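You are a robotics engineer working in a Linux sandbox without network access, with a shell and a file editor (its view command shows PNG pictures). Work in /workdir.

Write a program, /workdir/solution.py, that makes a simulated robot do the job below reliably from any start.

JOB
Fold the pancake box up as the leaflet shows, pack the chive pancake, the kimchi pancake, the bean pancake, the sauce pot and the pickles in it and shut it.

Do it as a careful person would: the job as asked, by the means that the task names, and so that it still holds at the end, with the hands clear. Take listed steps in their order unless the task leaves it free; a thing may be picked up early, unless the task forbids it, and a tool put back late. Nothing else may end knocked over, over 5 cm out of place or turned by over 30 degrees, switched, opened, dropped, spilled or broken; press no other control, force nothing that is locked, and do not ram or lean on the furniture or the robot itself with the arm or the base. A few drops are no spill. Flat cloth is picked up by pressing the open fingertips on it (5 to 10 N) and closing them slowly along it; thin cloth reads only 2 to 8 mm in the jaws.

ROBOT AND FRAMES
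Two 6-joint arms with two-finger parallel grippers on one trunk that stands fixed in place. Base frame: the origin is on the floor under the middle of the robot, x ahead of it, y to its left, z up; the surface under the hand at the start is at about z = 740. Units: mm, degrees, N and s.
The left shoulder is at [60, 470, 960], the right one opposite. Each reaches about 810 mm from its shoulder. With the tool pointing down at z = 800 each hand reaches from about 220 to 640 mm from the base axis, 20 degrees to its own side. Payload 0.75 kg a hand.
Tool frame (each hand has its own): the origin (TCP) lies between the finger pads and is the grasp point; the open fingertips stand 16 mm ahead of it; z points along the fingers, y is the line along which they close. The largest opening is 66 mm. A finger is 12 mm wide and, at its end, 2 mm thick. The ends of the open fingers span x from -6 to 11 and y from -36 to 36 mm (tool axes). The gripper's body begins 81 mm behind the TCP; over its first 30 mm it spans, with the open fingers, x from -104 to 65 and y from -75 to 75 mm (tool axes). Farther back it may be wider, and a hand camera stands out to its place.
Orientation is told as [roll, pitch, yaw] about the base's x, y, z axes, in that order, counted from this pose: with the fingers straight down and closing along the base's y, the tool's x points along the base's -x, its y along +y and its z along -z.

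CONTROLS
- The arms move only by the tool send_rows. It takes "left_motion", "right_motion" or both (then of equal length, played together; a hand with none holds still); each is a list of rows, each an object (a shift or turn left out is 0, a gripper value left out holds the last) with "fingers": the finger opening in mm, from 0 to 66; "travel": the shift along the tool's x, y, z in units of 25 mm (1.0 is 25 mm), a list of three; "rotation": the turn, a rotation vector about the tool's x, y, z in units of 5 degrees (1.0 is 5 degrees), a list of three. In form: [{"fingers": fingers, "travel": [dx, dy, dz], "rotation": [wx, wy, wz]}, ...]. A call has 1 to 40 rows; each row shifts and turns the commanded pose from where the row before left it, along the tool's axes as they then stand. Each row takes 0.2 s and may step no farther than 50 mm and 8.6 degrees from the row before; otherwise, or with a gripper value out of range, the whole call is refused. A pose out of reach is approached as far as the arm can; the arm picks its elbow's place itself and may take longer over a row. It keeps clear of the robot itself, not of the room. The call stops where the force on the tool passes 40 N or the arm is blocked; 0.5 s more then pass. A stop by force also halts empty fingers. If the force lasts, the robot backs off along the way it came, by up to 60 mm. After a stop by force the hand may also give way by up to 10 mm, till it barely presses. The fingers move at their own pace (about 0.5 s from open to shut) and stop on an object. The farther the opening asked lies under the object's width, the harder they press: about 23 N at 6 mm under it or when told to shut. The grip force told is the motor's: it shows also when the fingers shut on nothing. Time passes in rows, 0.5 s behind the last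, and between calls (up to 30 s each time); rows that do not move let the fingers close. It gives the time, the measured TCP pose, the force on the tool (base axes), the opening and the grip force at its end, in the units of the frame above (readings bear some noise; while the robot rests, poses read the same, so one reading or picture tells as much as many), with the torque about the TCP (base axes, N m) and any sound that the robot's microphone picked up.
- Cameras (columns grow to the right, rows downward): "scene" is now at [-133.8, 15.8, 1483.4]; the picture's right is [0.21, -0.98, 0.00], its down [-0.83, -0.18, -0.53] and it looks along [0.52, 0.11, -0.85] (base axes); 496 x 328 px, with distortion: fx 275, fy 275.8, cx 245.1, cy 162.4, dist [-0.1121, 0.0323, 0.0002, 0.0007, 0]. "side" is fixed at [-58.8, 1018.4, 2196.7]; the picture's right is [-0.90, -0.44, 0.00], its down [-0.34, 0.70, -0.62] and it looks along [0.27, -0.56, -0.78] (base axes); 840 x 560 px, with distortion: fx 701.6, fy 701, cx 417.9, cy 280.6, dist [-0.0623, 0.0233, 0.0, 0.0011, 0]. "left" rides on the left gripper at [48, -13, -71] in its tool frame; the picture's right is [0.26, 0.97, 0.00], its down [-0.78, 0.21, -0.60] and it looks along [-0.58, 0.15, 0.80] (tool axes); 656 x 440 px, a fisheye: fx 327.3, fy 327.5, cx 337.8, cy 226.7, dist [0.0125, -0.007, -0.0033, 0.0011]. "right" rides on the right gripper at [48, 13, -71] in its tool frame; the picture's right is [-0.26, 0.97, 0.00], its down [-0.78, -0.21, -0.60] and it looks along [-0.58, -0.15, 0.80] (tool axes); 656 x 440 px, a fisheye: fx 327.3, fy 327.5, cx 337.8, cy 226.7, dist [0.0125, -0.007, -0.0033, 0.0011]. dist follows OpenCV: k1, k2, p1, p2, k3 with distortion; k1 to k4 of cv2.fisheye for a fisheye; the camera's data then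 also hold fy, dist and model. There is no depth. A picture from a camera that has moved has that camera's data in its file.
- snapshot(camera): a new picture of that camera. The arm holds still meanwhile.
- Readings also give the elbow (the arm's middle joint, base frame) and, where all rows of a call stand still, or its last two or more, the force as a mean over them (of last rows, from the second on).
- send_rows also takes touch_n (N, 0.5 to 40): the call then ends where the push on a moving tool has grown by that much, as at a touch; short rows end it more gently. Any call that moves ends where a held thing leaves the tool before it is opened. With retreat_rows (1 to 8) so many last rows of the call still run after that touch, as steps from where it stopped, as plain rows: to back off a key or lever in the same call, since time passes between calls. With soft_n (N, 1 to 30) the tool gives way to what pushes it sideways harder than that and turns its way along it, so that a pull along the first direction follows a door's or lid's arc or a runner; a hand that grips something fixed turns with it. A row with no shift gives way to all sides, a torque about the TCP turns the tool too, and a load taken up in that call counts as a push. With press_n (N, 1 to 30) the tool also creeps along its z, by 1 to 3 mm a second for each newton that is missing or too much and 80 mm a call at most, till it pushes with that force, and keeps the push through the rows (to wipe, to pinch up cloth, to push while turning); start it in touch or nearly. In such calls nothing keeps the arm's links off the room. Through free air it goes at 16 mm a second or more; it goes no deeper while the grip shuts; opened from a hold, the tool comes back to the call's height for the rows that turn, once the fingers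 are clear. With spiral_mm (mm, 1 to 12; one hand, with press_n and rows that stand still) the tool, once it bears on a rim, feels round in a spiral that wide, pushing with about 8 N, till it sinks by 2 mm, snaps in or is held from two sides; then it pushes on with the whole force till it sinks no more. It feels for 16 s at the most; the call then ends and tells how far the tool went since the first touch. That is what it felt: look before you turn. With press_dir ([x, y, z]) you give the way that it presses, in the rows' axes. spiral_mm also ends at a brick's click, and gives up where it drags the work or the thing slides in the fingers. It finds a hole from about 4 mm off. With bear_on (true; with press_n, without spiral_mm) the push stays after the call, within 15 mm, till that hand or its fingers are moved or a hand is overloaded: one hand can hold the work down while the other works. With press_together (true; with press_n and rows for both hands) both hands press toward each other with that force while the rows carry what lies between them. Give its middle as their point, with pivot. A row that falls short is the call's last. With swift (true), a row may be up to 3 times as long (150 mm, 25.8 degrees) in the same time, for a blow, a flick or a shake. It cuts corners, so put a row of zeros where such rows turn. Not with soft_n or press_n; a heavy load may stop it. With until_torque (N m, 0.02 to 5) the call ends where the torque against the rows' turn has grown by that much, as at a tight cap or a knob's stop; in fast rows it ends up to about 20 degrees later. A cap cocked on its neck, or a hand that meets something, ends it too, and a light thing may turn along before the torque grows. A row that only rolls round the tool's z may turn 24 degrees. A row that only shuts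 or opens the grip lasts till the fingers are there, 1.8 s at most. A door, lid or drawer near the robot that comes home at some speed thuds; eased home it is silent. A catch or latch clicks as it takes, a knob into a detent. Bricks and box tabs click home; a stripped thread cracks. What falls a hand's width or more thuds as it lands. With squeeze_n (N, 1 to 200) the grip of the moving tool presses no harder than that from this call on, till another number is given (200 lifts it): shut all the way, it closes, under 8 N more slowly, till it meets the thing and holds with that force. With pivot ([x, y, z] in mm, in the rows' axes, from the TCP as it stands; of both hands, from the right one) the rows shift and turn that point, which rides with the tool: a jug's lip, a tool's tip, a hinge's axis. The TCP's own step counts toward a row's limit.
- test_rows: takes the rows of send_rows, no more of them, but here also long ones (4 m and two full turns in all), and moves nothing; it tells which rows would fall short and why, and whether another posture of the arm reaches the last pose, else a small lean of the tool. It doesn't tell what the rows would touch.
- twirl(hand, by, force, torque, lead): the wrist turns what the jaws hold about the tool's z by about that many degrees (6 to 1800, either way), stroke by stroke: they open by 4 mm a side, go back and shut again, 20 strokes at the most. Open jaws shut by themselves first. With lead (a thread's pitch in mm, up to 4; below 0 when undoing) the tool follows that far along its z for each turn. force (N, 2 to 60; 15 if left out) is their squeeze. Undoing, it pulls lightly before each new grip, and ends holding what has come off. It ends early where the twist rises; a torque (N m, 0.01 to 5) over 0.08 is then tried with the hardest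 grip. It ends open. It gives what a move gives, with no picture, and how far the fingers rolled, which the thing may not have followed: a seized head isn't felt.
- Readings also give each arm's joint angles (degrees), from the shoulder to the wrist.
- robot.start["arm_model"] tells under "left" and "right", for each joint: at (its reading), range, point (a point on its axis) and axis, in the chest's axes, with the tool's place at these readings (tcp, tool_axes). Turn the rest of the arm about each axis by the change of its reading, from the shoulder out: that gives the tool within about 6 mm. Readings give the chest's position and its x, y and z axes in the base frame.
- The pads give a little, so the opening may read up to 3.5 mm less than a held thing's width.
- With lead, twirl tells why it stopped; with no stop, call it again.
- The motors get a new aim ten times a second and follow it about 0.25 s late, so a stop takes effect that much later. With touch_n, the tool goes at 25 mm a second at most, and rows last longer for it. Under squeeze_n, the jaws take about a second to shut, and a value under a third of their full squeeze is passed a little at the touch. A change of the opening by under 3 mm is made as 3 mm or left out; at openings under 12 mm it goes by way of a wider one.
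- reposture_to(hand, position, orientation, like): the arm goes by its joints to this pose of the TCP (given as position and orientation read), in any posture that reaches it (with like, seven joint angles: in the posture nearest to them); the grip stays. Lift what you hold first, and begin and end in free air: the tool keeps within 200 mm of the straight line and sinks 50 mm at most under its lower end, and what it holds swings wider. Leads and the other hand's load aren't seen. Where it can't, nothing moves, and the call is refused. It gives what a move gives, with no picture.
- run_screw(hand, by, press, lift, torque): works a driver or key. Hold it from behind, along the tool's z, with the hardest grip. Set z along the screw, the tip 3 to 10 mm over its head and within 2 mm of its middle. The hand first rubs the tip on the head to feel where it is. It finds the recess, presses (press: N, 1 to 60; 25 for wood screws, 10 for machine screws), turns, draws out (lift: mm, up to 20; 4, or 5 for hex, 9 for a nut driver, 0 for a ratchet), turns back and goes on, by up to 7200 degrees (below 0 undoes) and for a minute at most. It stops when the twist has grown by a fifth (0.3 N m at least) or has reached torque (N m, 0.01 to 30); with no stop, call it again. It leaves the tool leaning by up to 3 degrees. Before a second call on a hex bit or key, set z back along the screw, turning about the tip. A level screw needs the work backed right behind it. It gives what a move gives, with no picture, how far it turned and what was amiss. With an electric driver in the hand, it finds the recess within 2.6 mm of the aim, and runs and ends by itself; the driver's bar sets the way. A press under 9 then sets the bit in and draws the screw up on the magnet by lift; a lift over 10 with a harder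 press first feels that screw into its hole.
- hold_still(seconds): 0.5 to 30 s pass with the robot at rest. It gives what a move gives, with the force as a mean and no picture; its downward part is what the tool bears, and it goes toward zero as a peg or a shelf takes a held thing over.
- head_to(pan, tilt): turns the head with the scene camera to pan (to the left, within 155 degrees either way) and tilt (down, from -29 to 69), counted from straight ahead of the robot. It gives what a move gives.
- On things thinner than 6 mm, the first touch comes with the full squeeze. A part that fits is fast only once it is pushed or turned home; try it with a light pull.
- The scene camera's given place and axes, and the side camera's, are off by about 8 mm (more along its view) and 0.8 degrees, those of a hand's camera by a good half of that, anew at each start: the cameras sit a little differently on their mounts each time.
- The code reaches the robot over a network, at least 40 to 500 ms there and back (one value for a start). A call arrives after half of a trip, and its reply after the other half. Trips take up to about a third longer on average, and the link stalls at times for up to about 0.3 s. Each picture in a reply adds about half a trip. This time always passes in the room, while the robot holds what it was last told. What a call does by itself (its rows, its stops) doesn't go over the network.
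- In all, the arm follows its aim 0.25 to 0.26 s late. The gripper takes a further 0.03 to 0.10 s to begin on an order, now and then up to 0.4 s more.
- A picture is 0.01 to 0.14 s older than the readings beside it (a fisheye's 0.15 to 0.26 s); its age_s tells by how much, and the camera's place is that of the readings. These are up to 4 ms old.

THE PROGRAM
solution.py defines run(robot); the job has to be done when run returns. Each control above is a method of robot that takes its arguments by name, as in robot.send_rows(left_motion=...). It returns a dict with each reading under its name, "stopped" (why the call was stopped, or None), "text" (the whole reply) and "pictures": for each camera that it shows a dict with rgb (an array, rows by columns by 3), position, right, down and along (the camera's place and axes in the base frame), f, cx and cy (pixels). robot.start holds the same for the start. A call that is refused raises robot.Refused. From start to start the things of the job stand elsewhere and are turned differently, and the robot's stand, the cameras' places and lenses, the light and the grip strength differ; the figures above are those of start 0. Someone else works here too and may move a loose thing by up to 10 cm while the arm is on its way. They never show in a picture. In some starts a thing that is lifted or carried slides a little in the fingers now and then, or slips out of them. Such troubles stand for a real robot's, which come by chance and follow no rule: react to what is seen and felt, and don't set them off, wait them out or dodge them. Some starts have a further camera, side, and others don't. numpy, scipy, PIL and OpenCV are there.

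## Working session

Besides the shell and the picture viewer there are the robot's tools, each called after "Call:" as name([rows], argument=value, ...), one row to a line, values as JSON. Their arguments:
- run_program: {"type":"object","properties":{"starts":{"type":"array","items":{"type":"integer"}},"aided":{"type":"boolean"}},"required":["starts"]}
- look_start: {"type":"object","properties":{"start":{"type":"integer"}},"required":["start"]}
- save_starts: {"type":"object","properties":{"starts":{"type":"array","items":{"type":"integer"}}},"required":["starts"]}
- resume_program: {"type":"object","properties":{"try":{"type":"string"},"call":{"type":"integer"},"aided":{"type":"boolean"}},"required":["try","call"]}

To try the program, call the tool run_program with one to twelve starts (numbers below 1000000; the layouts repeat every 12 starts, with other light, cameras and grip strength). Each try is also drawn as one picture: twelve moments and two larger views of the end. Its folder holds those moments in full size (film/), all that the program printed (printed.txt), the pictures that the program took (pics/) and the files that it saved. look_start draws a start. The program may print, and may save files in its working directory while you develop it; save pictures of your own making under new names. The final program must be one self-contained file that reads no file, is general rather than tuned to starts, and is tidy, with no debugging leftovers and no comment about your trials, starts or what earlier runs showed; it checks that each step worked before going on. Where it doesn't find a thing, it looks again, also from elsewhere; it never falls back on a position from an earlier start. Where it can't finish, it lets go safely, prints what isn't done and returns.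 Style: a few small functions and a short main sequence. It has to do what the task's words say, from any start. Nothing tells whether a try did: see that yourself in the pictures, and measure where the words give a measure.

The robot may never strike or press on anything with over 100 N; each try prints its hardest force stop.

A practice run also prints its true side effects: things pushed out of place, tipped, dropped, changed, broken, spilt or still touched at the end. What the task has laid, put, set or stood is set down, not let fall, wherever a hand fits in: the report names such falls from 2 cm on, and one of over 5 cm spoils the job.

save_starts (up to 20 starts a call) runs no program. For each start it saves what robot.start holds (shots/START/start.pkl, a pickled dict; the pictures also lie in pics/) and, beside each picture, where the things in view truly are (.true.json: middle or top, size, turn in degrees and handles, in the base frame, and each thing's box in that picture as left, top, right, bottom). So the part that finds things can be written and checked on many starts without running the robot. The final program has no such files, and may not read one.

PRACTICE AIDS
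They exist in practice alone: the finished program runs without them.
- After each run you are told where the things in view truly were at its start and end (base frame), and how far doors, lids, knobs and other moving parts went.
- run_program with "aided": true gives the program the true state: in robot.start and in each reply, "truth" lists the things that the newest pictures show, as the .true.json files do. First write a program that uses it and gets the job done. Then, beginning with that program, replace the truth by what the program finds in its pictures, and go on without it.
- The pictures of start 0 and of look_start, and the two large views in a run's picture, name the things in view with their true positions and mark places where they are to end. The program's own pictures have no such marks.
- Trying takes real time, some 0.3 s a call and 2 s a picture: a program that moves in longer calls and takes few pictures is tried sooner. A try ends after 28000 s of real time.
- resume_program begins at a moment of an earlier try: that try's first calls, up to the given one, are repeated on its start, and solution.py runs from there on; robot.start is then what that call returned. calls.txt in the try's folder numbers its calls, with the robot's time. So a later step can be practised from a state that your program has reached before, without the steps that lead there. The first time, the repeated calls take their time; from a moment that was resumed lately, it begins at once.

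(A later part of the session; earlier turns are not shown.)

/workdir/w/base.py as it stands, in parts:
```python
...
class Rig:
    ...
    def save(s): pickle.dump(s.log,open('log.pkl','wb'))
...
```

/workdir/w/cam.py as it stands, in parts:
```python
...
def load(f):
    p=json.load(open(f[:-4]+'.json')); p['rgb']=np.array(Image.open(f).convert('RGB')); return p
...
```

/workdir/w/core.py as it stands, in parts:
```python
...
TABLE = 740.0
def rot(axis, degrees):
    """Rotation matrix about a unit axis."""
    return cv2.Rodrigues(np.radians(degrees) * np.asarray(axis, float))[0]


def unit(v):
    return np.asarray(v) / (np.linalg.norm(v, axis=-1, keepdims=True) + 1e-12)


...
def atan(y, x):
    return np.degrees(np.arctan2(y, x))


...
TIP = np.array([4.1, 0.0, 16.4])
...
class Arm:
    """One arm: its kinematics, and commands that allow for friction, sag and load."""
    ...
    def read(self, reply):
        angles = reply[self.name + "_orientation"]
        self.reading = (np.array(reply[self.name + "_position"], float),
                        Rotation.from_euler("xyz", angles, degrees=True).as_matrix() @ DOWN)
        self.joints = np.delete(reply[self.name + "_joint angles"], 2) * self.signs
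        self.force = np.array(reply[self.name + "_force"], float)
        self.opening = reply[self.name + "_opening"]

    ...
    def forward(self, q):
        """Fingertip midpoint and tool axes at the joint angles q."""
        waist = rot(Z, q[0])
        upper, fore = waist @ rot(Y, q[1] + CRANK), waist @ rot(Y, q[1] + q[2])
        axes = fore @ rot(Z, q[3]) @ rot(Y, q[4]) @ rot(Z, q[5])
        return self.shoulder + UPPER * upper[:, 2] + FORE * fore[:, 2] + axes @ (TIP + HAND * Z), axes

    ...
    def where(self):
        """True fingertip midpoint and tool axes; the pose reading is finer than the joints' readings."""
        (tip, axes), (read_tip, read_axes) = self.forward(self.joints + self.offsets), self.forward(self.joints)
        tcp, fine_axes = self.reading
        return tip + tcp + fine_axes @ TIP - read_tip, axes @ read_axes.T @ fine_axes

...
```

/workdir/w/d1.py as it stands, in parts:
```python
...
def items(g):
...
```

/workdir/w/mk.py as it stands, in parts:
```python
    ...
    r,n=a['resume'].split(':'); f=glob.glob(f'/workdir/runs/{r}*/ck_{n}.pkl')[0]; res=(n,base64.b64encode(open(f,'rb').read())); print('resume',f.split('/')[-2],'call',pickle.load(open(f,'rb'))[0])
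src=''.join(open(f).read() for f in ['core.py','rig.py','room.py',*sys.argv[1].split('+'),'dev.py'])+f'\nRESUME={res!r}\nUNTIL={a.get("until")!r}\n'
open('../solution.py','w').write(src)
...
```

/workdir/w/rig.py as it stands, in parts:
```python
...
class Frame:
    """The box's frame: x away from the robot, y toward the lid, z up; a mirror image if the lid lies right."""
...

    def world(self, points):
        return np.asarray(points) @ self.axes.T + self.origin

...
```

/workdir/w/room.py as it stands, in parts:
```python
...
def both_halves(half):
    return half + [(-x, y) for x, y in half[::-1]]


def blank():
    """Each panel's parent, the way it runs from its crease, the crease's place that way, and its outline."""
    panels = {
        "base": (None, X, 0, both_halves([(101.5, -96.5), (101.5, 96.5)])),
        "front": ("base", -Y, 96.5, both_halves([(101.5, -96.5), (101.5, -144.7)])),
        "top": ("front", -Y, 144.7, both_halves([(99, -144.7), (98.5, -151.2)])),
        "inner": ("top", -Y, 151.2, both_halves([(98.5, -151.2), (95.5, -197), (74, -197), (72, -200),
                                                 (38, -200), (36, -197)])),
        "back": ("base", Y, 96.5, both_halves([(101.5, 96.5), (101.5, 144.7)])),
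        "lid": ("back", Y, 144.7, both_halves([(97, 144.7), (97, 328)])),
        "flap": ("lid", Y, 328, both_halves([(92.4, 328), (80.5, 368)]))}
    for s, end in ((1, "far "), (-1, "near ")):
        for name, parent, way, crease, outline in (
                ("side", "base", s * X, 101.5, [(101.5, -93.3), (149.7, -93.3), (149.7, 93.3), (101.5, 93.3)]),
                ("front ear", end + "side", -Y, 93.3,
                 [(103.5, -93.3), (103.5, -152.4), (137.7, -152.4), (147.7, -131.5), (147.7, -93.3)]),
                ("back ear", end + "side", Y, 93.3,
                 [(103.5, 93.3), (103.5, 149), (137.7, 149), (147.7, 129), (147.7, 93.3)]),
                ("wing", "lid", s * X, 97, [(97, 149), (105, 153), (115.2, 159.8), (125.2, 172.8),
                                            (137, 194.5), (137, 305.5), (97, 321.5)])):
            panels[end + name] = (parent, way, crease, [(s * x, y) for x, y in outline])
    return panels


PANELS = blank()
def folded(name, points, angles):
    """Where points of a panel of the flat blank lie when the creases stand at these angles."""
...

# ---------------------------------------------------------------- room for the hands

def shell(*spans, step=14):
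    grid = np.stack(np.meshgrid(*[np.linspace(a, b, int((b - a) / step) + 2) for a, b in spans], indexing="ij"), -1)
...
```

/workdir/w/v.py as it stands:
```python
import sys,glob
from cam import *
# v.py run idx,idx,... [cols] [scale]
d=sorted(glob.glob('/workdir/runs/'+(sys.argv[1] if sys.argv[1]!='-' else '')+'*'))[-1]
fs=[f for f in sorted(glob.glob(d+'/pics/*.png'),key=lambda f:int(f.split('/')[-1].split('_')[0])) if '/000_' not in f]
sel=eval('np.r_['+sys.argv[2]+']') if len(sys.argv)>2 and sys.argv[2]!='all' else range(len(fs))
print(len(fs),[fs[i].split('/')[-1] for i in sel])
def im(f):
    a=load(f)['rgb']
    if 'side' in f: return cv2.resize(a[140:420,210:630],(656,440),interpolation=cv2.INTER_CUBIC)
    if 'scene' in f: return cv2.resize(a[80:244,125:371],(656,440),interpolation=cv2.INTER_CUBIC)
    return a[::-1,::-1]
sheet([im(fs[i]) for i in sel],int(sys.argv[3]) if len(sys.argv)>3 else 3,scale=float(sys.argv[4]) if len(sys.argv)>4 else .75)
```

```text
truly, at the start (base frame, mm): pancake box middle [436.0, -33.0, 741.0], turned -178.0 degrees; chive pancake middle [446.0, 453.0, 748.0], turned 38.0 degrees; pancake box inside top [436.0, -35.0, 743.0], turned -178.0 degrees; kimchi pancake middle [381.0, 316.0, 748.0], turned -70.0 degrees; bean pancake middle [661.0, 312.0, 748.0], turned -113.0 degrees; sauce pot middle [383.0, -463.0, 752.0], turned 18.0 degrees; pickles middle [627.0, -411.0, 752.0], turned -41.0 degrees; pancake box back wall middle [440.0, -154.0, 741.0], turned to -0.0 degrees (shut 90.0, open 0.0); pancake box right back ear middle [314.0, -157.0, 741.0], turned to 0.0 degrees (shut 90.0, open 0.0); pancake box right front ear middle [307.0, 86.0, 741.0], turned to -0.0 degrees (shut 90.0, open 0.0); pancake box wall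 top middle [432.0, 115.0, 741.0], turned to -0.0 degrees (shut 90.0, open 0.0); pancake box inner wall middle [431.0, 142.0, 741.0], turned to 0.0 degrees (shut 90.0, open 0.0); pancake box front wall middle [433.0, 88.0, 741.0], turned to -0.0 degrees (shut 90.0, open 0.0); pancake box right side middle [311.0, -36.0, 741.0], turned to 0.0 degrees (shut 90.0, open 0.0); pancake box lid middle [443.0, -269.0, 741.0], turned to 0.0 degrees (shut 90.0, open 0.0); pancake box right lid wing middle [327.0, -276.0, 741.0], turned to 0.0 degrees (shut 90.0, open 0.0)
truly, at the end (base frame, mm): pancake box middle [436.0, -33.0, 741.0], turned -178.0 degrees; chive pancake middle [446.0, 453.0, 748.0], turned 38.0 degrees; pancake box inside top [436.0, -35.0, 743.0], turned -178.0 degrees; kimchi pancake middle [381.0, 316.0, 748.0], turned -70.0 degrees; bean pancake middle [661.0, 312.0, 748.0], turned -113.0 degrees; sauce pot middle [383.0, -463.0, 752.0], turned 18.0 degrees; pickles middle [627.0, -411.0, 752.0], turned -41.0 degrees; pancake box left lid wing middle [559.0, -269.0, 741.0], turned to 0.0 degrees (shut 90.0, open 0.0); pancake box lid flap middle [446.0, -380.0, 741.0], turned to 0.0 degrees (shut 90.0, open 0.0); pancake box lid middle [443.0, -269.0, 741.0], turned to 0.0 degrees (shut 90.0, open 0.0); pancake box left front ear middle [558.0, 93.0, 741.0], turned to -0.0 degrees (shut 90.0, open 0.0); pancake box left back ear middle [565.0, -149.0, 741.0], turned to 0.0 degrees (shut 90.0, open 0.0); pancake box inner wall middle [431.0, 142.0, 741.0], turned to 0.0 degrees (shut 90.0, open 0.0); pancake box wall top middle [432.0, 115.0, 741.0], turned to -0.0 degrees (shut 90.0, open 0.0); pancake box right lid wing middle [327.0, -276.0, 741.0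], turned to 0.0 degrees (shut 90.0, open 0.0); pancake box back wall middle [440.0, -154.0, 741.0], turned to -0.0 degrees (shut 90.0, open 0.0)
truly, parts that move: pancake box back wall turns from 90 (shut) to 0 (open) degrees: -0 at the start, -0 to -0 on the way, -0 at the end; pancake box right back ear turns from 90 (shut) to 0 (open) degrees: 0 at the start, 0 to 0 on the way, 0 at the end; pancake box right front ear turns from 90 (shut) to 0 (open) degrees: -0 at the start, -0 to -0 on the way, -0 at the end; pancake box wall top turns from 90 (shut) to 0 (open) degrees: -0 at the start, -0 to -0 on the way, -0 at the end; pancake box inner wall turns from 90 (shut) to 0 (open) degrees: 0 at the start, 0 to 0 on the way, 0 at the end; pancake box front wall turns from 90 (shut) to 0 (open) degrees: -0 at the start, -0 to -0 on the way, -0 at the end; pancake box right side turns from 90 (shut) to 0 (open) degrees: 0 at the start, 0 to 0 on the way, 0 at the end; pancake box lid turns from 90 (shut) to 0 (open) degrees: 0 at the start, 0 to 0 on the way, 0 at the end
28 == views box 36,-33,2,0
36 == items box 36,-33,2,0

start 22: the program ran to its end; ended at 71 s after 36 calls; force stops 0; side effects: none; picture: runs/042_start22/film.png
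truly, at the start (base frame, mm): pancake box middle [453.0, -8.0, 741.0], turned 16.0 degrees; chive pancake middle [312.0, 405.0, 748.0], turned -102.0 degrees; pancake box inside top [452.0, -6.0, 743.0], turned 16.0 degrees; kimchi pancake middle [444.0, 514.0, 748.0], turned 45.0 degrees; bean pancake middle [661.0, 292.0, 748.0], turned -160.0 degrees; sauce pot middle [323.0, -331.0, 752.0], turned 71.0 degrees; pickles middle [537.0, -418.0, 752.0], turned 75.0 degrees; pancake box left front ear middle [365.0, -160.0, 741.0], turned to -0.0 degrees (shut 90.0, open 0.0); pancake box left side middle [332.0, -42.0, 741.0], turned to 0.0 degrees (shut 90.0, open 0.0); pancake box front wall middle [485.0, -124.0, 741.0], turned to -0.0 degrees (shut 90.0, open 0.0); pancake box wall top middle [493.0, -150.0, 741.0], turned to -0.0 degrees (shut 90.0, open 0.0); pancake box inner wall middle [500.0, -176.0, 741.0], turned to 0.0 degrees (shut 90.0, open 0.0); pancake box left back ear middle [299.0, 74.0, 741.0], turned to 0.0 degrees (shut 90.0, open 0.0); pancake box lid middle [389.0, 220.0, 741.0], turned to 0.0 degrees (shut 90.0, open 0.0); pancake box back wall middle [420.0, 108.0, 741.0], turned to -0.0 degrees (shut 90.0, open 0.0); pancake box left lid wing middle [276.0, 191.0, 741.0], turned to 0.0 degrees (shut 90.0, open 0.0)
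truly, at the end (base frame, mm): pancake box middle [453.0, -8.0, 741.0], turned 16.0 degrees; chive pancake middle [312.0, 405.0, 748.0], turned -102.0 degrees; pancake box inside top [452.0, -6.0, 743.0], turned 16.0 degrees; kimchi pancake middle [444.0, 514.0, 748.0], turned 45.0 degrees; bean pancake middle [661.0, 292.0, 748.0], turned -160.0 degrees; sauce pot middle [323.0, -331.0, 752.0], turned 71.0 degrees; pickles middle [537.0, -418.0, 752.0], turned 75.0 degrees; pancake box right lid wing middle [499.0, 254.0, 741.0], turned to 0.0 degrees (shut 90.0, open 0.0); pancake box right back ear middle [541.0, 142.0, 741.0], turned to 0.0 degrees (shut 90.0, open 0.0); pancake box inner wall middle [500.0, -176.0, 741.0], turned to 0.0 degrees (shut 90.0, open 0.0); pancake box lid middle [389.0, 220.0, 741.0], turned to 0.0 degrees (shut 90.0, open 0.0); pancake box lid flap middle [359.0, 327.0, 741.0], turned to 0.0 degrees (shut 90.0, open 0.0); pancake box wall top middle [493.0, -150.0, 741.0], turned to -0.0 degrees (shut 90.0, open 0.0); pancake box right side middle [574.0, 26.0, 741.0], turned to 0.0 degrees (shut 90.0, open 0.0); pancake box back wall middle [420.0, 108.0, 741.0], turned to -0.0 degrees (shut 90.0, open 0.0); pancake box left front ear middle [365.0, -160.0, 741.0], turned to -0.0 degrees (shut 90.0, open 0.0)
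truly, parts that move: pancake box left front ear turns from 90 (shut) to 0 (open) degrees: -0 at the start, -0 to -0 on the way, -0 at the end; pancake box left side turns from 90 (shut) to 0 (open) degrees: 0 at the start, 0 to 0 on the way, 0 at the end; pancake box front wall turns from 90 (shut) to 0 (open) degrees: -0 at the start, -0 to -0 on the way, -0 at the end; pancake box wall top turns from 90 (shut) to 0 (open) degrees: -0 at the start, -0 to -0 on the way, -0 at the end; pancake box inner wall turns from 90 (shut) to 0 (open) degrees: 0 at the start, 0 to 0 on the way, 0 at the end; pancake box left back ear turns from 90 (shut) to 0 (open) degrees: 0 at the start, 0 to 0 on the way, 0 at the end; pancake box lid turns from 90 (shut) to 0 (open) degrees: 0 at the start, 0 to 0 on the way, 0 at the end; pancake box back wall turns from 90 (shut) to 0 (open) degrees: -0 at the start, -0 to -0 on the way, -0 at the end
28 == views box 53,-8,16,0
36 == items box 53,-8,16,0

start 23: the program ran to its end; ended at 62 s after 36 calls; force stops 0; side effects: none; picture: runs/042_start23/film.png
truly, at the start (base frame, mm): pancake box middle [420.0, 123.0, 741.0], turned 157.0 degrees; chive pancake middle [607.0, 339.0, 748.0], turned -64.0 degrees; pancake box inside top [419.0, 121.0, 743.0], turned 157.0 degrees; kimchi pancake middle [329.0, 409.0, 748.0], turned 156.0 degrees; bean pancake middle [408.0, 524.0, 748.0], turned 130.0 degrees; sauce pot middle [317.0, -290.0, 752.0], turned -12.0 degrees; pickles middle [446.0, -356.0, 752.0], turned -110.0 degrees; pancake box right lid wing middle [221.0, -54.0, 741.0], turned to 0.0 degrees (shut 90.0, open 0.0); pancake box lid middle [329.0, -96.0, 741.0], turned to 0.0 degrees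 (shut 90.0, open 0.0); pancake box back wall middle [373.0, 11.0, 741.0], turned to -0.0 degrees (shut 90.0, open 0.0); pancake box right back ear middle [258.0, 60.0, 741.0], turned to 0.0 degrees (shut 90.0, open 0.0); pancake box right front ear middle [351.0, 284.0, 741.0], turned to -0.0 degrees (shut 90.0, open 0.0); pancake box lid flap middle [287.0, -198.0, 741.0], turned to 0.0 degrees (shut 90.0, open 0.0); pancake box front wall middle [466.0, 234.0, 741.0], turned to -0.0 degrees (shut 90.0, open 0.0); pancake box wall top middle [477.0, 260.0, 741.0], turned to -0.0 degrees (shut 90.0, open 0.0); pancake box left lid wing middle [435.0, -143.0, 741.0], turned to 0.0 degrees (shut 90.0, open 0.0)
truly, at the end (base frame, mm): pancake box middle [420.0, 123.0, 741.0], turned 157.0 degrees; chive pancake middle [607.0, 339.0, 748.0], turned -64.0 degrees; pancake box inside top [419.0, 121.0, 743.0], turned 157.0 degrees; kimchi pancake middle [329.0, 409.0, 748.0], turned 156.0 degrees; bean pancake middle [408.0, 524.0, 748.0], turned 130.0 degrees; sauce pot middle [317.0, -290.0, 752.0], turned -12.0 degrees; pickles middle [446.0, -356.0, 752.0], turned -110.0 degrees; pancake box lid flap middle [287.0, -198.0, 741.0], turned to 0.0 degrees (shut 90.0, open 0.0); pancake box left lid wing middle [435.0, -143.0, 741.0], turned to 0.0 degrees (shut 90.0, open 0.0); pancake box right front ear middle [351.0, 284.0, 741.0], turned to -0.0 degrees (shut 90.0, open 0.0); pancake box inner wall middle [487.0, 284.0, 741.0], turned to 0.0 degrees (shut 90.0, open 0.0); pancake box wall top middle [477.0, 260.0, 741.0], turned to -0.0 degrees (shut 90.0, open 0.0); pancake box lid middle [329.0, -96.0, 741.0], turned to 0.0 degrees (shut 90.0, open 0.0); pancake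 box front wall middle [466.0, 234.0, 741.0], turned to -0.0 degrees (shut 90.0, open 0.0); pancake box left back ear middle [490.0, -36.0, 741.0], turned to 0.0 degrees (shut 90.0, open 0.0); pancake box right side middle [304.0, 171.0, 741.0], turned to 0.0 degrees (shut 90.0, open 0.0)
truly, parts that move: pancake box right lid wing turns from 90 (shut) to 0 (open) degrees: 0 at the start, 0 to 0 on the way, 0 at the end; pancake box lid turns from 90 (shut) to 0 (open) degrees: 0 at the start, 0 to 0 on the way, 0 at the end; pancake box back wall turns from 90 (shut) to 0 (open) degrees: -0 at the start, -0 to -0 on the way, -0 at the end; pancake box right back ear turns from 90 (shut) to 0 (open) degrees: 0 at the start, 0 to 0 on the way, 0 at the end; pancake box right front ear turns from 90 (shut) to 0 (open) degrees: -0 at the start, -0 to -0 on the way, -0 at the end; pancake box lid flap turns from 90 (shut) to 0 (open) degrees: 0 at the start, 0 to 0 on the way, 0 at the end; pancake box front wall turns from 90 (shut) to 0 (open) degrees: -0 at the start, -0 to -0 on the way, -0 at the end; pancake box wall top turns from 90 (shut) to 0 (open) degrees: -0 at the start, -0 to -0 on the way, -0 at the end
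28 == views box 20,123,-23,0
36 == items box 20,123,-23,0
```

```bash
cd /workdir/w; python3 v.py 042_start19 all 5 .55
```

```text
22 ['005_scene.png', '007_left.png', '008_right.png', '011_left.png', '012_right.png', '015_left.png', '016_right.png', '018_left.png', '019_right.png', '022_left.png', '023_right.png', '025_left.png', '026_right.png', '029_left.png', '030_right.png', '033_left.png', '034_right.png', '037_left.png', '038_right.png', '040_left.png', '041_right.png', '044_left.png']
```

View /workdir/w/a.png

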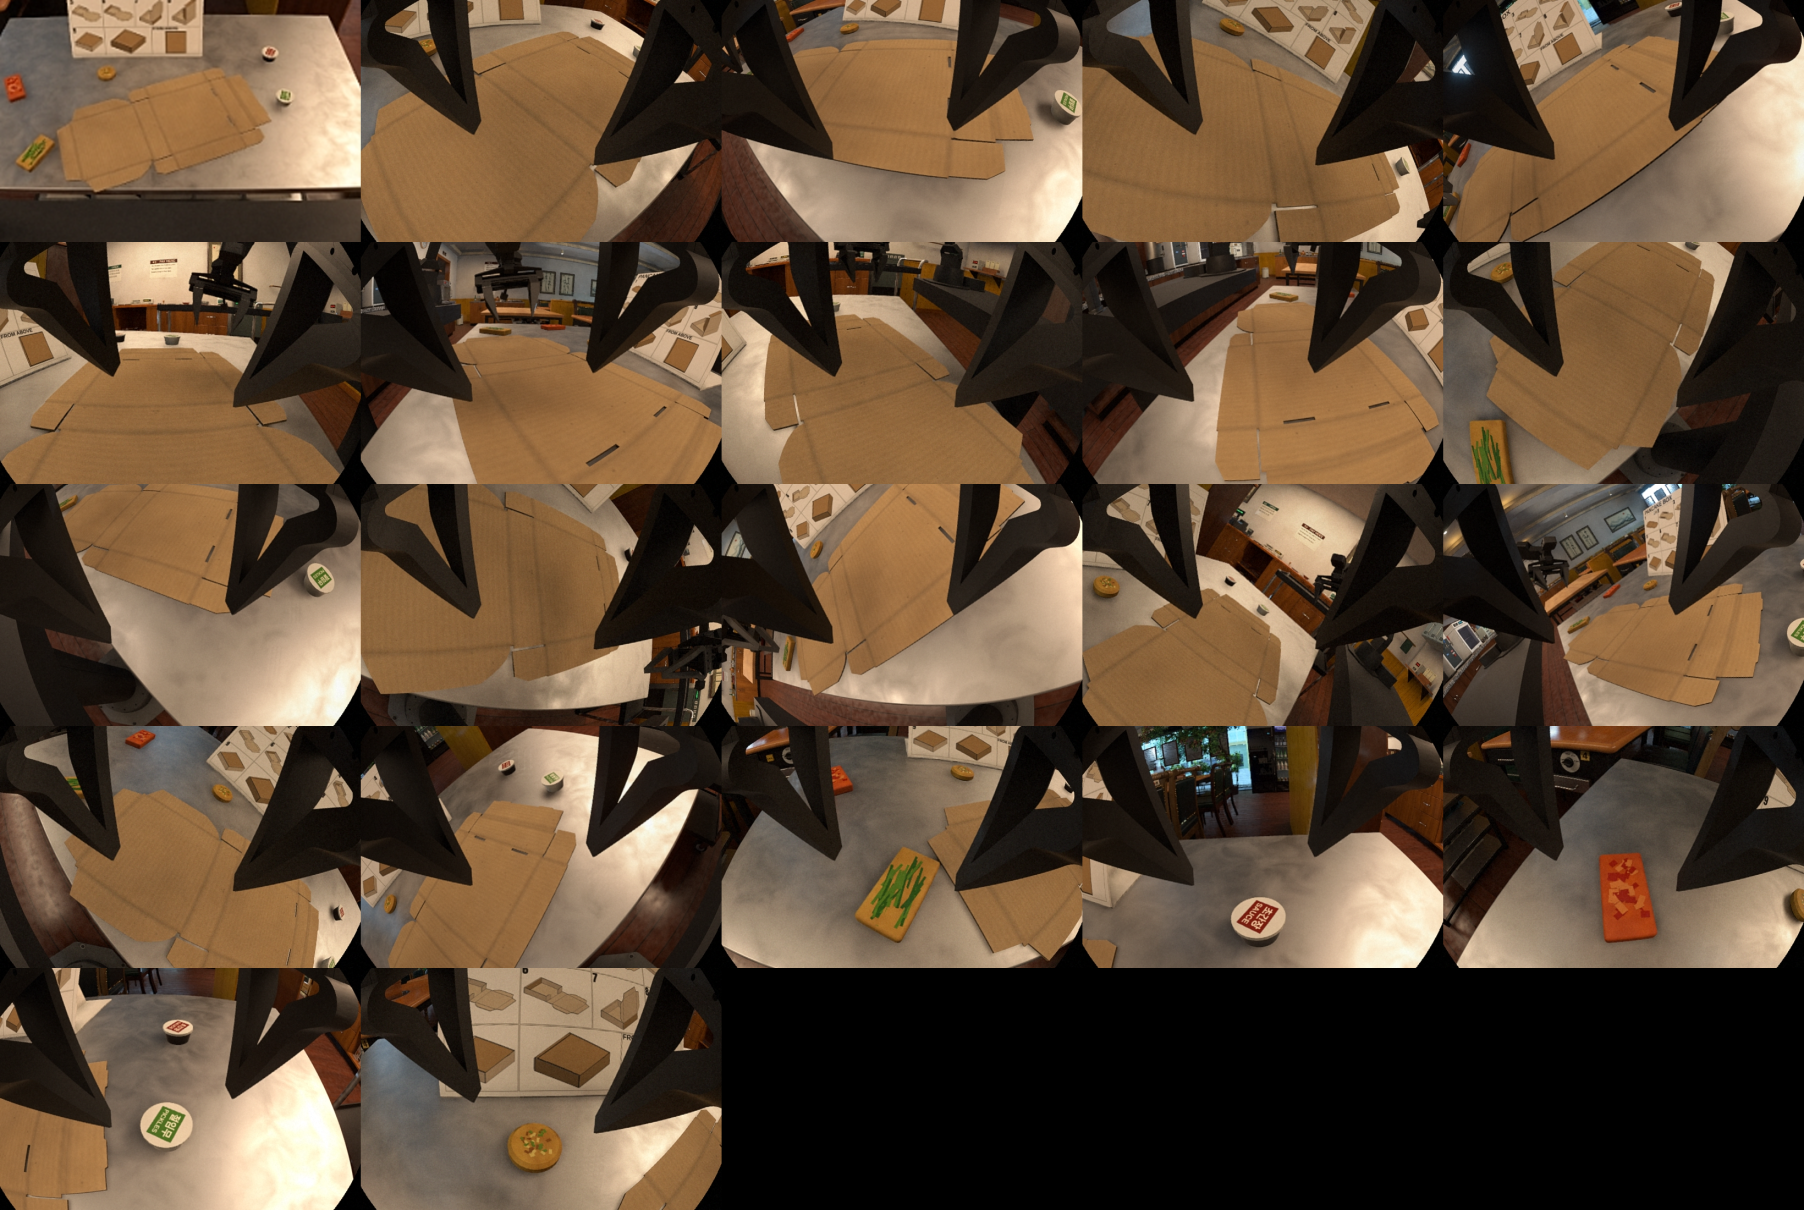

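```bash
cd /workdir/w; cat > ds.py <<'E'
import pickle,glob,numpy as np,cv2,sys,time
from PIL import Image
np.set_printoptions(precision=1,suppress=True,linewidth=190)
def log(run,st): return pickle.load(open(f'/workdir/runs/{run:03d}_start{st}/log.pkl','rb'))
def sheet(ims,cols,f='/workdir/w/a.png',scale=1):
    h=max(i.shape[0] for i in ims); w=max(i.shape[1] for i in ims); rows=-(-len(ims)//cols)
    a=np.zeros((rows*h,cols*w,3),np.uint8)
    for k,i in enumerate(ims): a[k//cols*h:k//cols*h+i.shape[0],k%cols*w:k%cols*w+i.shape[1]]=i if i.ndim==3 else i[...,None]
    if scale!=1: a=cv2.resize(a,None,fx=scale,fy=scale,interpolation=cv2.INTER_AREA if scale<1 else cv2.INTER_CUBIC)
    Image.fromarray(a).save(f)
def truths(L): return {t['name']:t for r in L for t in r.get('truth',[])}
E
python3 - <<'E'
from ds import *
ims=[]
for st in range(12,24):
    L=log(42,st); p=[r['pictures']['scene'] for r in L[1:] if 'scene' in r.get('pictures',{})][0]
    ims.append(p['rgb'][60:240,90:400])
print({k:v for k,v in p.items() if k!='rgb'}); print([ (list(r.get('pictures',{})),'left_position' in r) for r in L[:9]]); print(L[6].keys())
sheet(ims,4,scale=1.4)
E
```

```text
{'position': array([-125.5,    0. , 1491.1]), 'right': array([ 0., -1.,  0.]), 'down': array([-0.8, -0. , -0.6]), 'along': array([ 0.6,  0. , -0.8]), 'f': 239.8, 'cx': 245.1, 'cy': 162.4, 'fy': 240.5, 'dist': array([-0.1,  0. ,  0. ,  0. ,  0. ]), 'model': 'radial', 'age_s': 0.02}
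[(['scene', 'right', 'left', 'side'], True), ([], True), ([], True), ([], True), (['scene'], False), ([], True), (['left'], False), (['right'], False), ([], True)]
dict_keys(['stopped', 'text', 'taken', 'truth', 'pictures', 'n', 'aim', 'q'])
```

View /workdir/w/a.png

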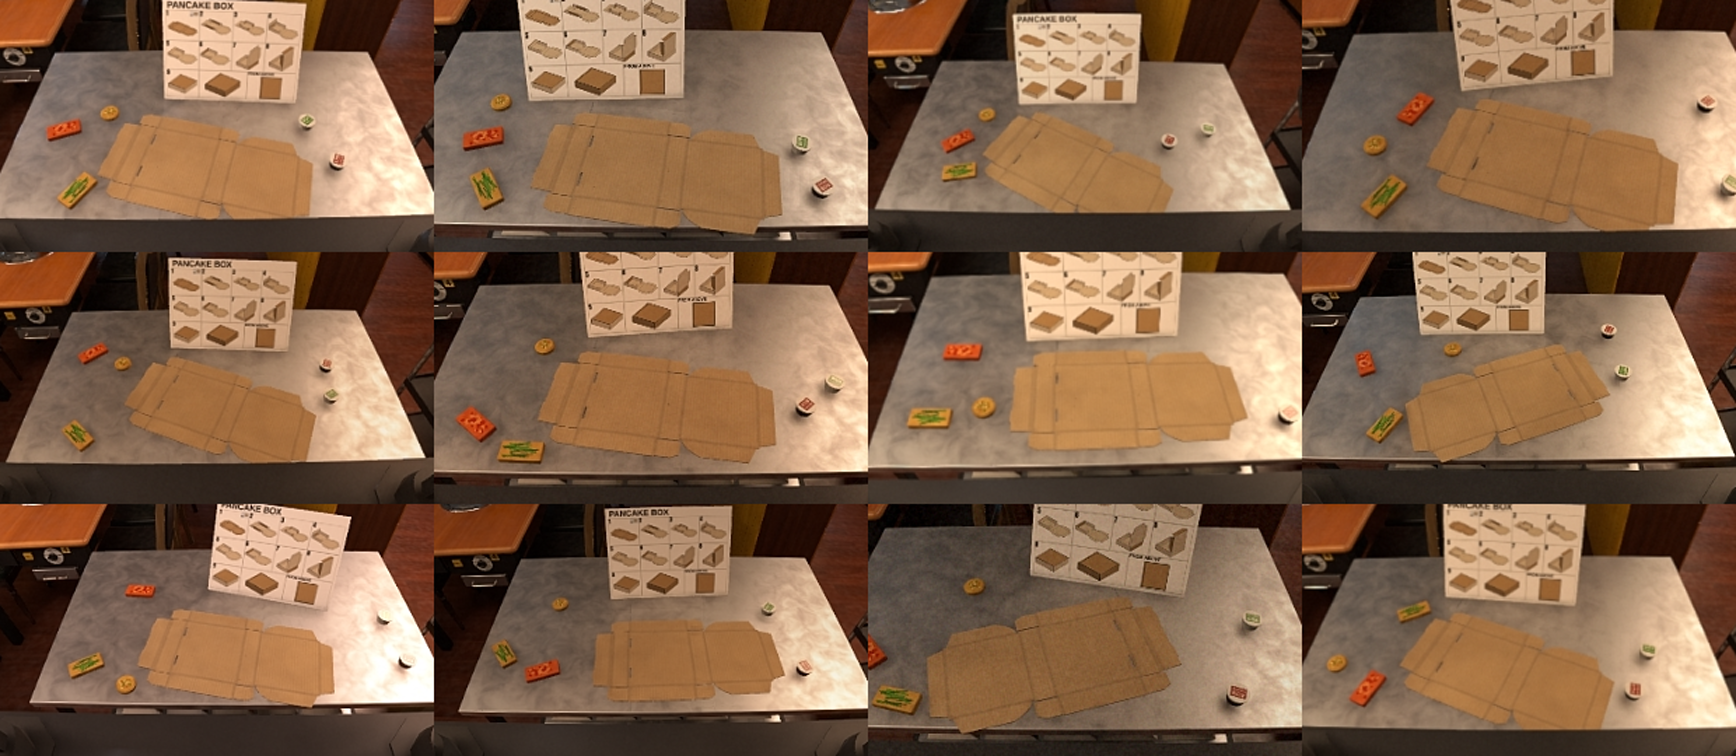

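```bash
cd /workdir/w; cat > see.py <<'E'


# ---------------------------------------------------------------- pictures

@dataclass
class View:
    """A picture with its camera's place and axes."""
    picture: dict
    origin: np.ndarray
    axes: np.ndarray

    def moved(self, by):
        """Shifted along and turned about its own axes."""
        return View(self.picture, self.origin + self.axes @ by[:3], self.axes @ rot(by[3:], 1))

    def pixels(self, points):
        p, k = self.picture, self.picture["dist"]
        x, y, z = np.moveaxis((points - self.origin) @ self.axes, -1, 0)
        radius = np.hypot(x, y) + 1e-9
        angle = np.arctan2(radius, z)
        if p["model"] == "fisheye":
            spread = angle * np.polyval([*k[::-1], 1], np.minimum(angle, 1.5) ** 2)
        else:
            slope = np.tan(np.minimum(angle, 1.2))
            spread = slope * np.polyval([k[4], k[1], k[0], 1], slope ** 2)
        return np.stack([p["cx"] + p["f"] * spread * x / radius, p["cy"] + p["fy"] * spread * y / radius], -1)

    def colours(self, pixels):
        """The colours at a grid of pixels; black outside the picture."""
        return cv2.remap(self.picture["rgb"].astype(np.float32), pixels.astype(np.float32), None, cv2.INTER_LINEAR)

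    def across(self, edges):
        """Where edge points show, and which way is outward there."""
        at, along, out = (self.pixels(edges[:, 0] + 0.1 * way) for way in (0, edges[:, 1], edges[:, 2]))
        normals = unit(along - at)[:, ::-1] * [1, -1]
        return at, normals * np.sign(((out - at) * normals).sum(1))[:, None]


def view_of(picture):
    axes = Rotation.from_matrix(np.c_[picture["right"], picture["down"], picture["along"]]).as_matrix()
    return View(picture, np.array(picture["position"], float), axes)


def brown_ends(inside, drop, outside):
    """How sharply brown, yellow or orange gives way to the grey of the table, whatever shadow lies on it."""
    tint = outside[..., 0] / (outside[..., 2] + 1)
    plain = (inside[..., 0] > 1.22 * tint * inside[..., 2]) & (inside[..., 0] > 50) & (outside[..., 2] > 40) & (tint < 1.7)
    return plain * (drop[..., 0] - tint * drop[..., 2]) / (inside[..., 0] + 1)


def black_ends(inside, drop, outside):
    """How sharply a black finger gives way to something light."""
    return (inside[..., 0] < 70) * (outside[..., 0] > 85) * drop[..., 0] / 200


@dataclass
class Shape:
    """Edge points (each a place, a way along and a way out), and the convex solids (normals, levels) they bound."""
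    edges: np.ndarray
    solids: list
    contrast: object = brown_ends

    def placed(self, origin, axes):
        return Shape(self.edges @ axes.T + np.outer(X, origin),
                     [(normals @ axes.T, levels + normals @ axes.T @ origin) for normals, levels in self.solids],
                     self.contrast)

    def depth(self, origin, rays):
        """How far each ray gets before it meets the shape."""
        depth = np.full(len(rays), np.inf)
        for normals, levels in self.solids:
            rates = rays @ normals.T + 1e-12
            meets = (levels - normals @ origin) / rates
            enters, leaves = np.where(rates < 0, meets, 0).max(1), np.where(rates > 0, meets, np.inf).min(1)
            depth = np.where(enters < leaves, np.minimum(depth, enters), depth)
        return depth

    def outline(self, view):
        """Which edge points lie on the outline in this view."""
        rays = unit(self.edges[:, 0] - view.origin)
        aside = unit(np.cross(rays, self.edges[:, 1]))
        aside *= np.sign((aside * self.edges[:, 2]).sum(1))[:, None] / view.picture["f"]
        return np.flatnonzero(np.all([np.isinf(self.depth(view.origin, rays + k * aside)) for k in (0.05, 3, 7)], 0))


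def joined(shapes):
    return Shape(np.vstack([s.edges for s in shapes]), [solid for s in shapes for solid in s.solids])


def plate(outline, low, high):
    """A convex outline given thickness."""
    corners = np.c_[outline, np.zeros(len(outline))]
    edges, normals, levels = [], [Z, -Z], [high, -low]
    for a, b in zip(corners, np.roll(corners, -1, 0)):
        out = unit(np.cross(b - a, Z))
        out *= np.sign(out @ (a - corners.mean(0)))
        normals.append(out)
        levels.append(out @ a)
        for at in np.linspace(a, b, 2 * int(np.linalg.norm(b - a) / 7) + 1)[1::2]:
            edges += [(at + high * Z, unit(b - a), out + Z), (at + low * Z, unit(b - a), out - Z)]
    return Shape(np.array(edges), [(np.array(normals), np.array(levels))])


PLATES = {name: plate(panel[3], 0, 3) for name, panel in PANELS.items()}


def card(angles, names=PANELS):
    """Panels of the box, in its frame, with the creases at these angles."""
    shapes = []
    for name in names:
        origin, *ends = folded(name, np.array([0 * Z, X, Y, Z]), angles)
        shapes.append(PLATES[name].placed(origin, (ends - origin).T))
    return joined(shapes)


def finger_edges(gap):
    """The fingers' edges as their own camera sees them, from the fingertips' midpoint."""
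    lines = (((-0.97, -0.08, 16.38), (-21.3, 5.2, -44), -X), ((-0.97, -0.08, 16.38), (11.5, -0.08, 16.38), Z),
             ((9.27, 0.32, 16.38), (21.6, 25.9, -44), (1, 0.3, 0.3)))
    edges = np.array([(a + s * (b - a) + gap / 2 * Y - TIP, unit(b - a), out)
                      for a, b, out in np.array(lines) for s in np.linspace(0.1, 0.72, 10)])
    return Shape(np.vstack([edges, edges * [1, -1, 1]]), [], black_ends)


def sight(view, shape, reach):
    """Which of a shape's edge points are found within `reach` pixels, where, and the edges' normals there."""
    chosen = shape.outline(view)
    at, normals = view.across(shape.edges[chosen])
    steps = np.arange(-reach - 5, reach + 5.1, 0.5)
    spots = at[:, None] + steps[:, None] * normals[:, None]
    colours = np.mean([view.colours(spots + k * normals[:, None, ::-1] * [1, -1]) for k in range(-2, 3)], 0)
    score = shape.contrast(colours[:, :-20], colours[:, 8:-12] - colours[:, 12:-8], colours[:, 20:])
    peak = score[:, 1:-1].argmax(1)
    before, top, after = (score[np.arange(len(peak)), peak + k] for k in range(3))
    offset = steps[peak + 11] + 0.25 * (after - before) / np.maximum(2 * top - before - after, 1e-6)
    good = (top > 0.05) & (top >= np.maximum(before, after)) & (np.minimum(before, after) > 0)
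    return chosen[good], (at + offset[:, None] * normals)[good], normals[good]


def fit(scene, spreads, reaches):
    """The values for which the (view, shape) pairs of scene(values) agree best, their doubts, and how many
    edge points agree in each pair."""
    spreads = np.array(spreads, float)
    values = 0 * spreads
    for reach in reaches:
        found = [sight(view, shape, reach) for view, shape in scene(values)]

        def misses(values):
            return [((view.pixels(shape.edges[chosen, 0]) - at) * normals).sum(1)
                    for (view, shape), (chosen, at, normals) in zip(scene(values), found)]
        miss = np.concatenate(misses(values))
        slopes = np.array([np.concatenate(misses(values + step)) - miss for step in np.diag(spreads) / 100]) * 100
        change = 0 * spreads
        for scale in np.geomspace(reach, reach / 6, 12):
            weights = 0.03 * scale ** 2 / (scale ** 2 + (miss + change @ slopes) ** 2) ** 2
            doubt = np.linalg.inv(slopes * weights @ slopes.T + np.eye(len(values)))
            change = -doubt @ (slopes * weights @ miss + values / spreads)
        values = values + change * spreads
    return values, spreads * np.sqrt(np.diag(doubt)), [int((abs(miss) < 1.5).sum()) for miss in misses(values)]


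GRID = 4.0
PLAN = np.stack(np.meshgrid(np.arange(-100, 1000, GRID), np.arange(-760, 760, GRID), TABLE, indexing="ij"), -1)[:, :, 0]


def tints(colours):
    """How much redder than blue, and than green, colours are."""
    red, green, blue = np.moveaxis(np.log(colours + 4), -1, 0)
    return red - blue, red - green


def search(view, shape, frames):
    """Slide the box over the table from each of these frames; the frame in which it covers the most brown."""
    colours = view.colours(view.pixels(PLAN))
    warm, ruddy = tints(colours)
    lit = (colours[..., 1] > 50) & (PLAN[..., 0] > 180) & (PLAN[..., 0] < 700) & (abs(PLAN[..., 1]) < 550)
    grey, brown = np.percentile(warm[lit], [40, 95])
    brownness = np.float32(lit * np.clip((warm - (grey + brown) / 2) / 0.1, -1, 1))
    best = -np.inf, None
    for frame in frames:
        covered = np.zeros(PLAN.shape[:2], np.float32)
        for part in shape:
            points = frame.world(part.edges[:, 0]) - view.origin
            shadow = view.origin + points * (TABLE - view.origin[2]) / points[:, 2:]
            cv2.fillConvexPoly(covered, cv2.convexHull(np.int32((shadow - PLAN[0, 0])[:, 1::-1] / GRID + 0.5)), 1)
        left, top, width, height = cv2.boundingRect(np.uint8(covered))
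        scores = cv2.matchTemplate(brownness, covered[top:top + height, left:left + width], cv2.TM_CCORR)
        row, column = np.unravel_index(scores.argmax(), scores.shape)
        if (score := scores.max() / covered.sum()) > best[0]:
            best = score, Frame(frame.origin + GRID * np.array([row - top, column - left, 0]), frame.axes[:, 1])
    return best
E
python3 - <<'E'
s=open('room.py').read()
s=s.replace('''both_halves([(98.5, -151.2), (95.5, -197), (74, -197), (72, -200),
                                                 (38, -200), (36, -197)])),''','''both_halves([(98.5, -151.2), (95.5, -197)])),''')
s=s.replace('''                ("wing", "lid",''','''                ("tab", "inner", -Y, 197, [(36, -197), (38, -200), (72, -200), (74, -197)]),
                ("wing", "lid",''')
s=s.replace('''(137, 194.5), (137, 305.5)''','''(137, 194.5), (137, 305.5)''')
a,b=s.split('\n\n# ---------------------------------------------------------------- room for the hands')
open('box.py','w').write(a); open('room.py','w').write('\n\n# ---- room for the hands'+b)
s=open('mk.py').read().replace("'rig.py','room.py'","'rig.py','box.py','see.py','room.py'"); open('mk.py','w').write(s)
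s=open('rig.py').read()
s=s.replace('''    def world(self, points):''','''    def moved(self, by):
        """Shifted along the robot's x and y, and turned."""
        return Frame(self.origin[:2] + by[:2], rot(Z, by[2]) @ self.axes[:, 1])

    def world(self, points):''')
open('rig.py','w').write(s)
E
cat > t1.py <<'E'
from ds import *
for f in('core','rig','box','see'): exec(compile(open(f+'.py').read(),f+'.py','exec'))
def shots(L):
    arms=[Arm(n,L[0]) for n in('left','right')]; out=[]
    for r in L[1:]:
        if 'left_position' in r:
            for a in arms: a.read(r)
        for h,p in r.get('pictures',{}).items():
            v=view_of(p)
            if h=='scene': out.append((None,v,None,None))
            else:
                a=arms[h=='right']; out.append((a,v,a.joints,(a.reading[0]+a.reading[1]@TIP,a.reading[1],a.opening)))
    return arms,out
def true_view(s,off,mount):
    a,v,q,(tip,axes,gap)=s
    (t1,R1),(t0,R0)=a.forward(q+off),a.forward(q); R=R1@R0.T; m=v.moved(mount)
    return View(v.picture,t1+R@(m.origin-t0),R@m.axes)
def draw(v,shape,reach=3):
    im=v.picture['rgb'].copy(); c,at,n=sight(v,shape,reach)
    for p in v.pixels(shape.edges[shape.outline(v),0]): cv2.circle(im,np.int32(p+.5),1,(255,0,0),-1)
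    for p in at: cv2.circle(im,np.int32(p+.5),1,(0,255,0),-1)
    return im
def calib(st,sel=range(8),verbose=True):
    L=log(42,st); arms,S=shots(L); b=truths(L)['pancake box']; t=time.time()
    sc,fr=search(S[0][1],list(PLATES.values()),[Frame([430,0],rot(Z,y)@Y) for y in range(1,360,3)])
    flat=card({})
    v,d,n=fit(lambda v:[(S[0][1],flat.placed((f:=fr.moved(v)).origin,f.axes))],[10,10,3],[6,3,2]); fr=fr.moved(v); t1=time.time()-t
    H=[S[1+2*i+k] for i in sel for k in(0,1)]; F=[finger_edges(s[3][2]).placed(*s[3][:2]) for s in H]
    def scene(v):
        f=fr.moved(v[30:]); shape=flat.placed(f.origin,f.axes); out=[(S[0][1].moved(v[24:30]),shape)]
        for s,fi in zip(H,F):
            k=12*(s[0].name=='right'); out+=[(true_view(s,v[k:k+6],v[k+6:k+12]),shape),(s[1].moved(v[k+6:k+12]),fi)]
        return out
    sp=[1,.5,.5,2.5,1.2,2.5,4,4,4,.35,.35,.35]*2+[6,6,10,.6,.6,.6]+[20,20,2]
    v,d,n2=fit(scene,sp,[45,30,20,12,6,4,4]); f=fr.moved(v[30:])
    e=lambda f:np.r_[f.origin[:2]-b['centre'][:2],(atan(-f.axes[0,1],f.axes[1,1])-b['yaw']+180)%360-180]
    res=[]
    for vw,sh in scene(v):
        c,at,nn=sight(vw,sh,4); res.append(np.median(abs(((vw.pixels(sh.edges[c,0])-at)*nn).sum(1))))
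    if verbose: print(st,f'{sc:.2f}',e(fr),e(f),f't {t1:.1f} {time.time()-t:.1f}','n',min(n2[1::2]),sum(n2[1::2]),'res',np.round([res[0],np.median(res[1::2]),max(res[1::2]),np.median(res[2::2])],2).tolist(),v[:6],v[12:18])
    return v,f,S,scene,d
if __name__=='__main__':
    out={}
    for st in eval('np.r_['+sys.argv[1]+']'):
        v,f,S,scene,d=calib(st); out[st]=(v,f.origin,f.axes[:,1])
    print(d)
    if len(out)==12: pickle.dump(out,open('cal42.pkl','wb'))
    sheet([draw(*p)[::-1,::-1] for p in scene(v)[1:13:2]],3,scale=.9)
E
python3 t1.py 12:24
```

```text
12 0.91 [ 7.1 22.1  0.3] [-4.3  2.4 -0.1] t 0.2 3.0 n 83 1871 res [0.24, 0.23, 0.48, nan] [ 0.5 -0.1  0.2 -0.9  1.2  2.2] [-0.8 -0.  -0.1  2.7  1.3 -2.3]
13 0.90 [-12.6   1.8  -0.4] [-3.4 -4.1 -0.9] t 0.2 2.9 n 85 1748 res [0.12, 0.21, 0.51, nan] [-0.6  0.1 -0.3 -0.7 -0.3  2.3] [ 0.1  0.   0.2 -2.5  2.   2.7]
14 0.83 [ 0.  17.1 -0.2] [-3.3 -0.7 -0.6] t 0.2 2.9 n 79 1684 res [0.48, 0.3, 0.93, nan] [-0.9  0.1  0.2  2.2  0.1 -0.6] [-0.  -0.  -0.  -0.3  1.9  0.6]
15 0.92 [ 8.9 -4.6  0.4] [ 5.1  1.6 -0.1] t 0.2 2.9 n 89 2050 res [0.13, 0.29, 0.69, nan] [ 1.2  0.  -0.2 -2.8 -0.4  1. ] [-0.7 -0.2  0.2  1.6 -1.1  1.6]
16 0.96 [ 8.  11.4  1.5] [ 4.8 -1.9 -0.2] t 0.2 3.0 n 89 1994 res [0.66, 0.26, 0.47, nan] [-1.7  0.1 -0.3  2.8 -2.5  1.3] [-0.3  0.   0.  -0.7 -0.1  0.5]
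17 0.94 [-8.4 -1.3 -0.3] [ 0.2  1.2 -0.3] t 0.2 3.1 n 98 2142 res [0.15, 0.28, 0.95, nan] [ 0.9  0.1 -0.1 -1.3  0.8  0.7] [-1.   0.   0.2  3.1 -1.1 -1.6]
18 0.98 [28.  18.2 -0.4] [ 1.9 -1.7 -0.4] t 0.2 3.1 n 60 1815 res [1.31, 0.35, 1.51, nan] [ 1.4  0.2  0.2 -3.8 -0.5  1.4] [-0.8 -0.1  0.   2.5 -0.4  0.6]
19 0.95 [ 6.9 -7.8  0.5] [ 1.3 -0.7  0.3] t 0.2 3.2 n 82 1971 res [0.16, 0.21, 0.77, nan] [ 0.1  0.2 -0.4 -0.3  0.  -3. ] [ 0.8  0.1 -0.2 -1.8 -0.5 -1.2]
20 0.98 [ 21.  -19.5   0.1] [5.6 1.4 0.4] t 0.2 3.1 n 94 2086 res [0.3, 0.21, 0.52, nan] [ 0.4  0.1 -0.1 -0.5 -0.7  1.3] [ 1.1 -0.  -0.2 -2.1 -2.9  1.5]
21 0.90 [-10.6   9.4  -0.1] [-1.5 -2.6 -0.1] t 0.2 3.1 n 47 1867 res [0.13, 0.38, 1.71, nan] [-0.4 -0.1 -0.1 -0.8 -0.3 -0.9] [ 0.8  0.3 -0.  -3.2  0.3  0.8]
22 0.92 [-0.8  3.8 -0.4] [-3.9 -0.3 -0.6] t 0.2 3.1 n 91 1966 res [0.16, 0.24, 0.4, nan] [ 0.1 -0.1  0.1 -0.4  0.5 -5.3] [-0.9  0.  -0.1  2.   2.1  2.9]
23 0.87 [-11.9  -9.1   0.2] [ 2.3 -2.1  0. ] t 0.2 3.0 n 82 1784 res [0.12, 0.21, 0.43, nan] [-1.3 -0.1 -0.   1.7 -2.  -1.6] [-1.   0.  -0.   1.4  0.8  3.9]
[0.1 0.2 0.3 0.1 0.1 0.4 1.  0.8 0.9 0.1 0.2 0.3 0.2 0.2 0.2 0.1 0.1 0.4 0.8 0.7 0.8 0.1 0.2 0.3 5.1 5.1 5.1 0.3 0.3 0.4 1.5 1.4 0.2]
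numpy/_core/fromnumeric.py:3860: RuntimeWarning: Mean of empty slice.
  return _methods._mean(a, axis=axis, dtype=dtype,
numpy/_core/_methods.py:144: RuntimeWarning: invalid value encountered in scalar divide
  ret = ret.dtype.type(ret / rcount)
```

```bash
cd /workdir/w; sed -i 's/(outside\[..., 0\] > 85) \* drop\[..., 0\] \/ 200/(outside[..., 0] > 85) * drop[..., 0] \/ -200/' see.py; python3 t1.py 12:24; python3 t1.py 18 >/dev/null
```

```text
12 0.91 [ 7.1 22.1  0.3] [-3.8  1.3 -0. ] t 0.2 3.6 n 84 1865 res [0.21, 0.29, 0.53, 0.52] [ 0.5 -0.2  0.2 -0.9  1.1  2. ] [-0.9 -0.1 -0.   2.7  1.3 -2.5]
13 0.90 [-12.6   1.8  -0.4] [-3.4 -4.  -0.8] t 0.3 3.7 n 85 1761 res [0.12, 0.27, 0.52, 0.4] [-0.6  0.  -0.4 -0.7 -0.2  2.7] [ 0.2  0.   0.2 -2.5  2.   2.3]
14 0.83 [ 0.  17.1 -0.2] [-3.2 -0.8 -0.6] t 0.3 3.4 n 78 1686 res [0.46, 0.26, 0.99, 0.42] [-0.9  0.   0.2  2.2  0.1 -0.4] [-0.  -0.1 -0.  -0.3  1.9  0.6]
15 0.92 [ 8.9 -4.6  0.4] [5.2 1.3 0.1] t 0.2 3.5 n 88 2058 res [0.13, 0.34, 0.76, 0.41] [ 1.2 -0.1 -0.2 -2.8 -0.4  0.9] [-0.7 -0.2  0.2  1.5 -1.   1.3]
16 0.96 [ 8.  11.4  1.5] [ 3.9 -1.2 -0.2] t 0.3 3.6 n 89 1958 res [0.68, 0.31, 0.51, 0.41] [-1.7  0.1 -0.2  2.8 -2.4  1.5] [-0.2 -0.1  0.1 -0.6 -0.1  0.4]
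17 0.94 [-8.4 -1.3 -0.3] [ 0.6  2.5 -0.2] t 0.2 3.3 n 112 2175 res [0.16, 0.32, 0.97, 0.38] [ 1.1 -0.   0.1 -1.3  0.8  1. ] [-1.  -0.2  0.2  3.1 -1.2 -1.6]
18 0.98 [28.  18.2 -0.4] [ 2.3  0.7 -0.5] t 0.2 3.6 n 47 1837 res [1.31, 0.44, 1.81, 0.47] [ 1.8 -0.2  0.1 -3.7 -0.1  1.9] [-0.7 -0.4  0.1  2.5 -0.5  0.6]
19 0.95 [ 6.9 -7.8  0.5] [1.  0.3 0.4] t 0.3 3.5 n 81 1979 res [0.15, 0.27, 0.89, 0.42] [ 0.2  0.1 -0.3 -0.4  0.  -2.7] [ 0.9  0.1 -0.1 -1.9 -0.5 -1.2]
20 0.98 [ 21.  -19.5   0.1] [5.6 0.9 0.5] t 0.2 3.8 n 93 2078 res [0.3, 0.25, 0.44, 0.47] [ 0.4  0.1 -0.2 -0.5 -0.7  1.6] [ 1.1  0.1 -0.2 -2.1 -2.9  1.4]
21 0.90 [-10.6   9.4  -0.1] [-0.6 -1.9 -0.3] t 0.3 3.5 n 61 1876 res [0.12, 0.32, 1.43, 0.44] [-0.3 -0.  -0.1 -0.7 -0.2 -0.5] [ 0.8  0.2  0.  -3.2  0.2  0.9]
22 0.92 [-0.8  3.8 -0.4] [-4.2 -1.2 -0.5] t 0.3 3.6 n 91 1976 res [0.16, 0.23, 0.45, 0.4] [ 0.  -0.1  0.1 -0.4  0.5 -5.5] [-1.  -0.1 -0.   1.9  2.1  2.8]
23 0.87 [-11.9  -9.1   0.2] [ 3.1 -3.1 -0.1] t 0.2 3.6 n 86 1810 res [0.14, 0.22, 0.39, 0.49] [-1.4 -0.  -0.1  1.7 -2.1 -1.9] [-1.1 -0.1  0.1  1.4  0.8  3.8]
[0.1 0.2 0.3 0.1 0.1 0.2 0.3 0.2 0.3 0.1 0.1 0.1 0.1 0.1 0.2 0.1 0.1 0.2 0.3 0.2 0.3 0.1 0.1 0.1 5.1 5.1 5.1 0.3 0.3 0.4 1.2 1.1 0.2]
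```

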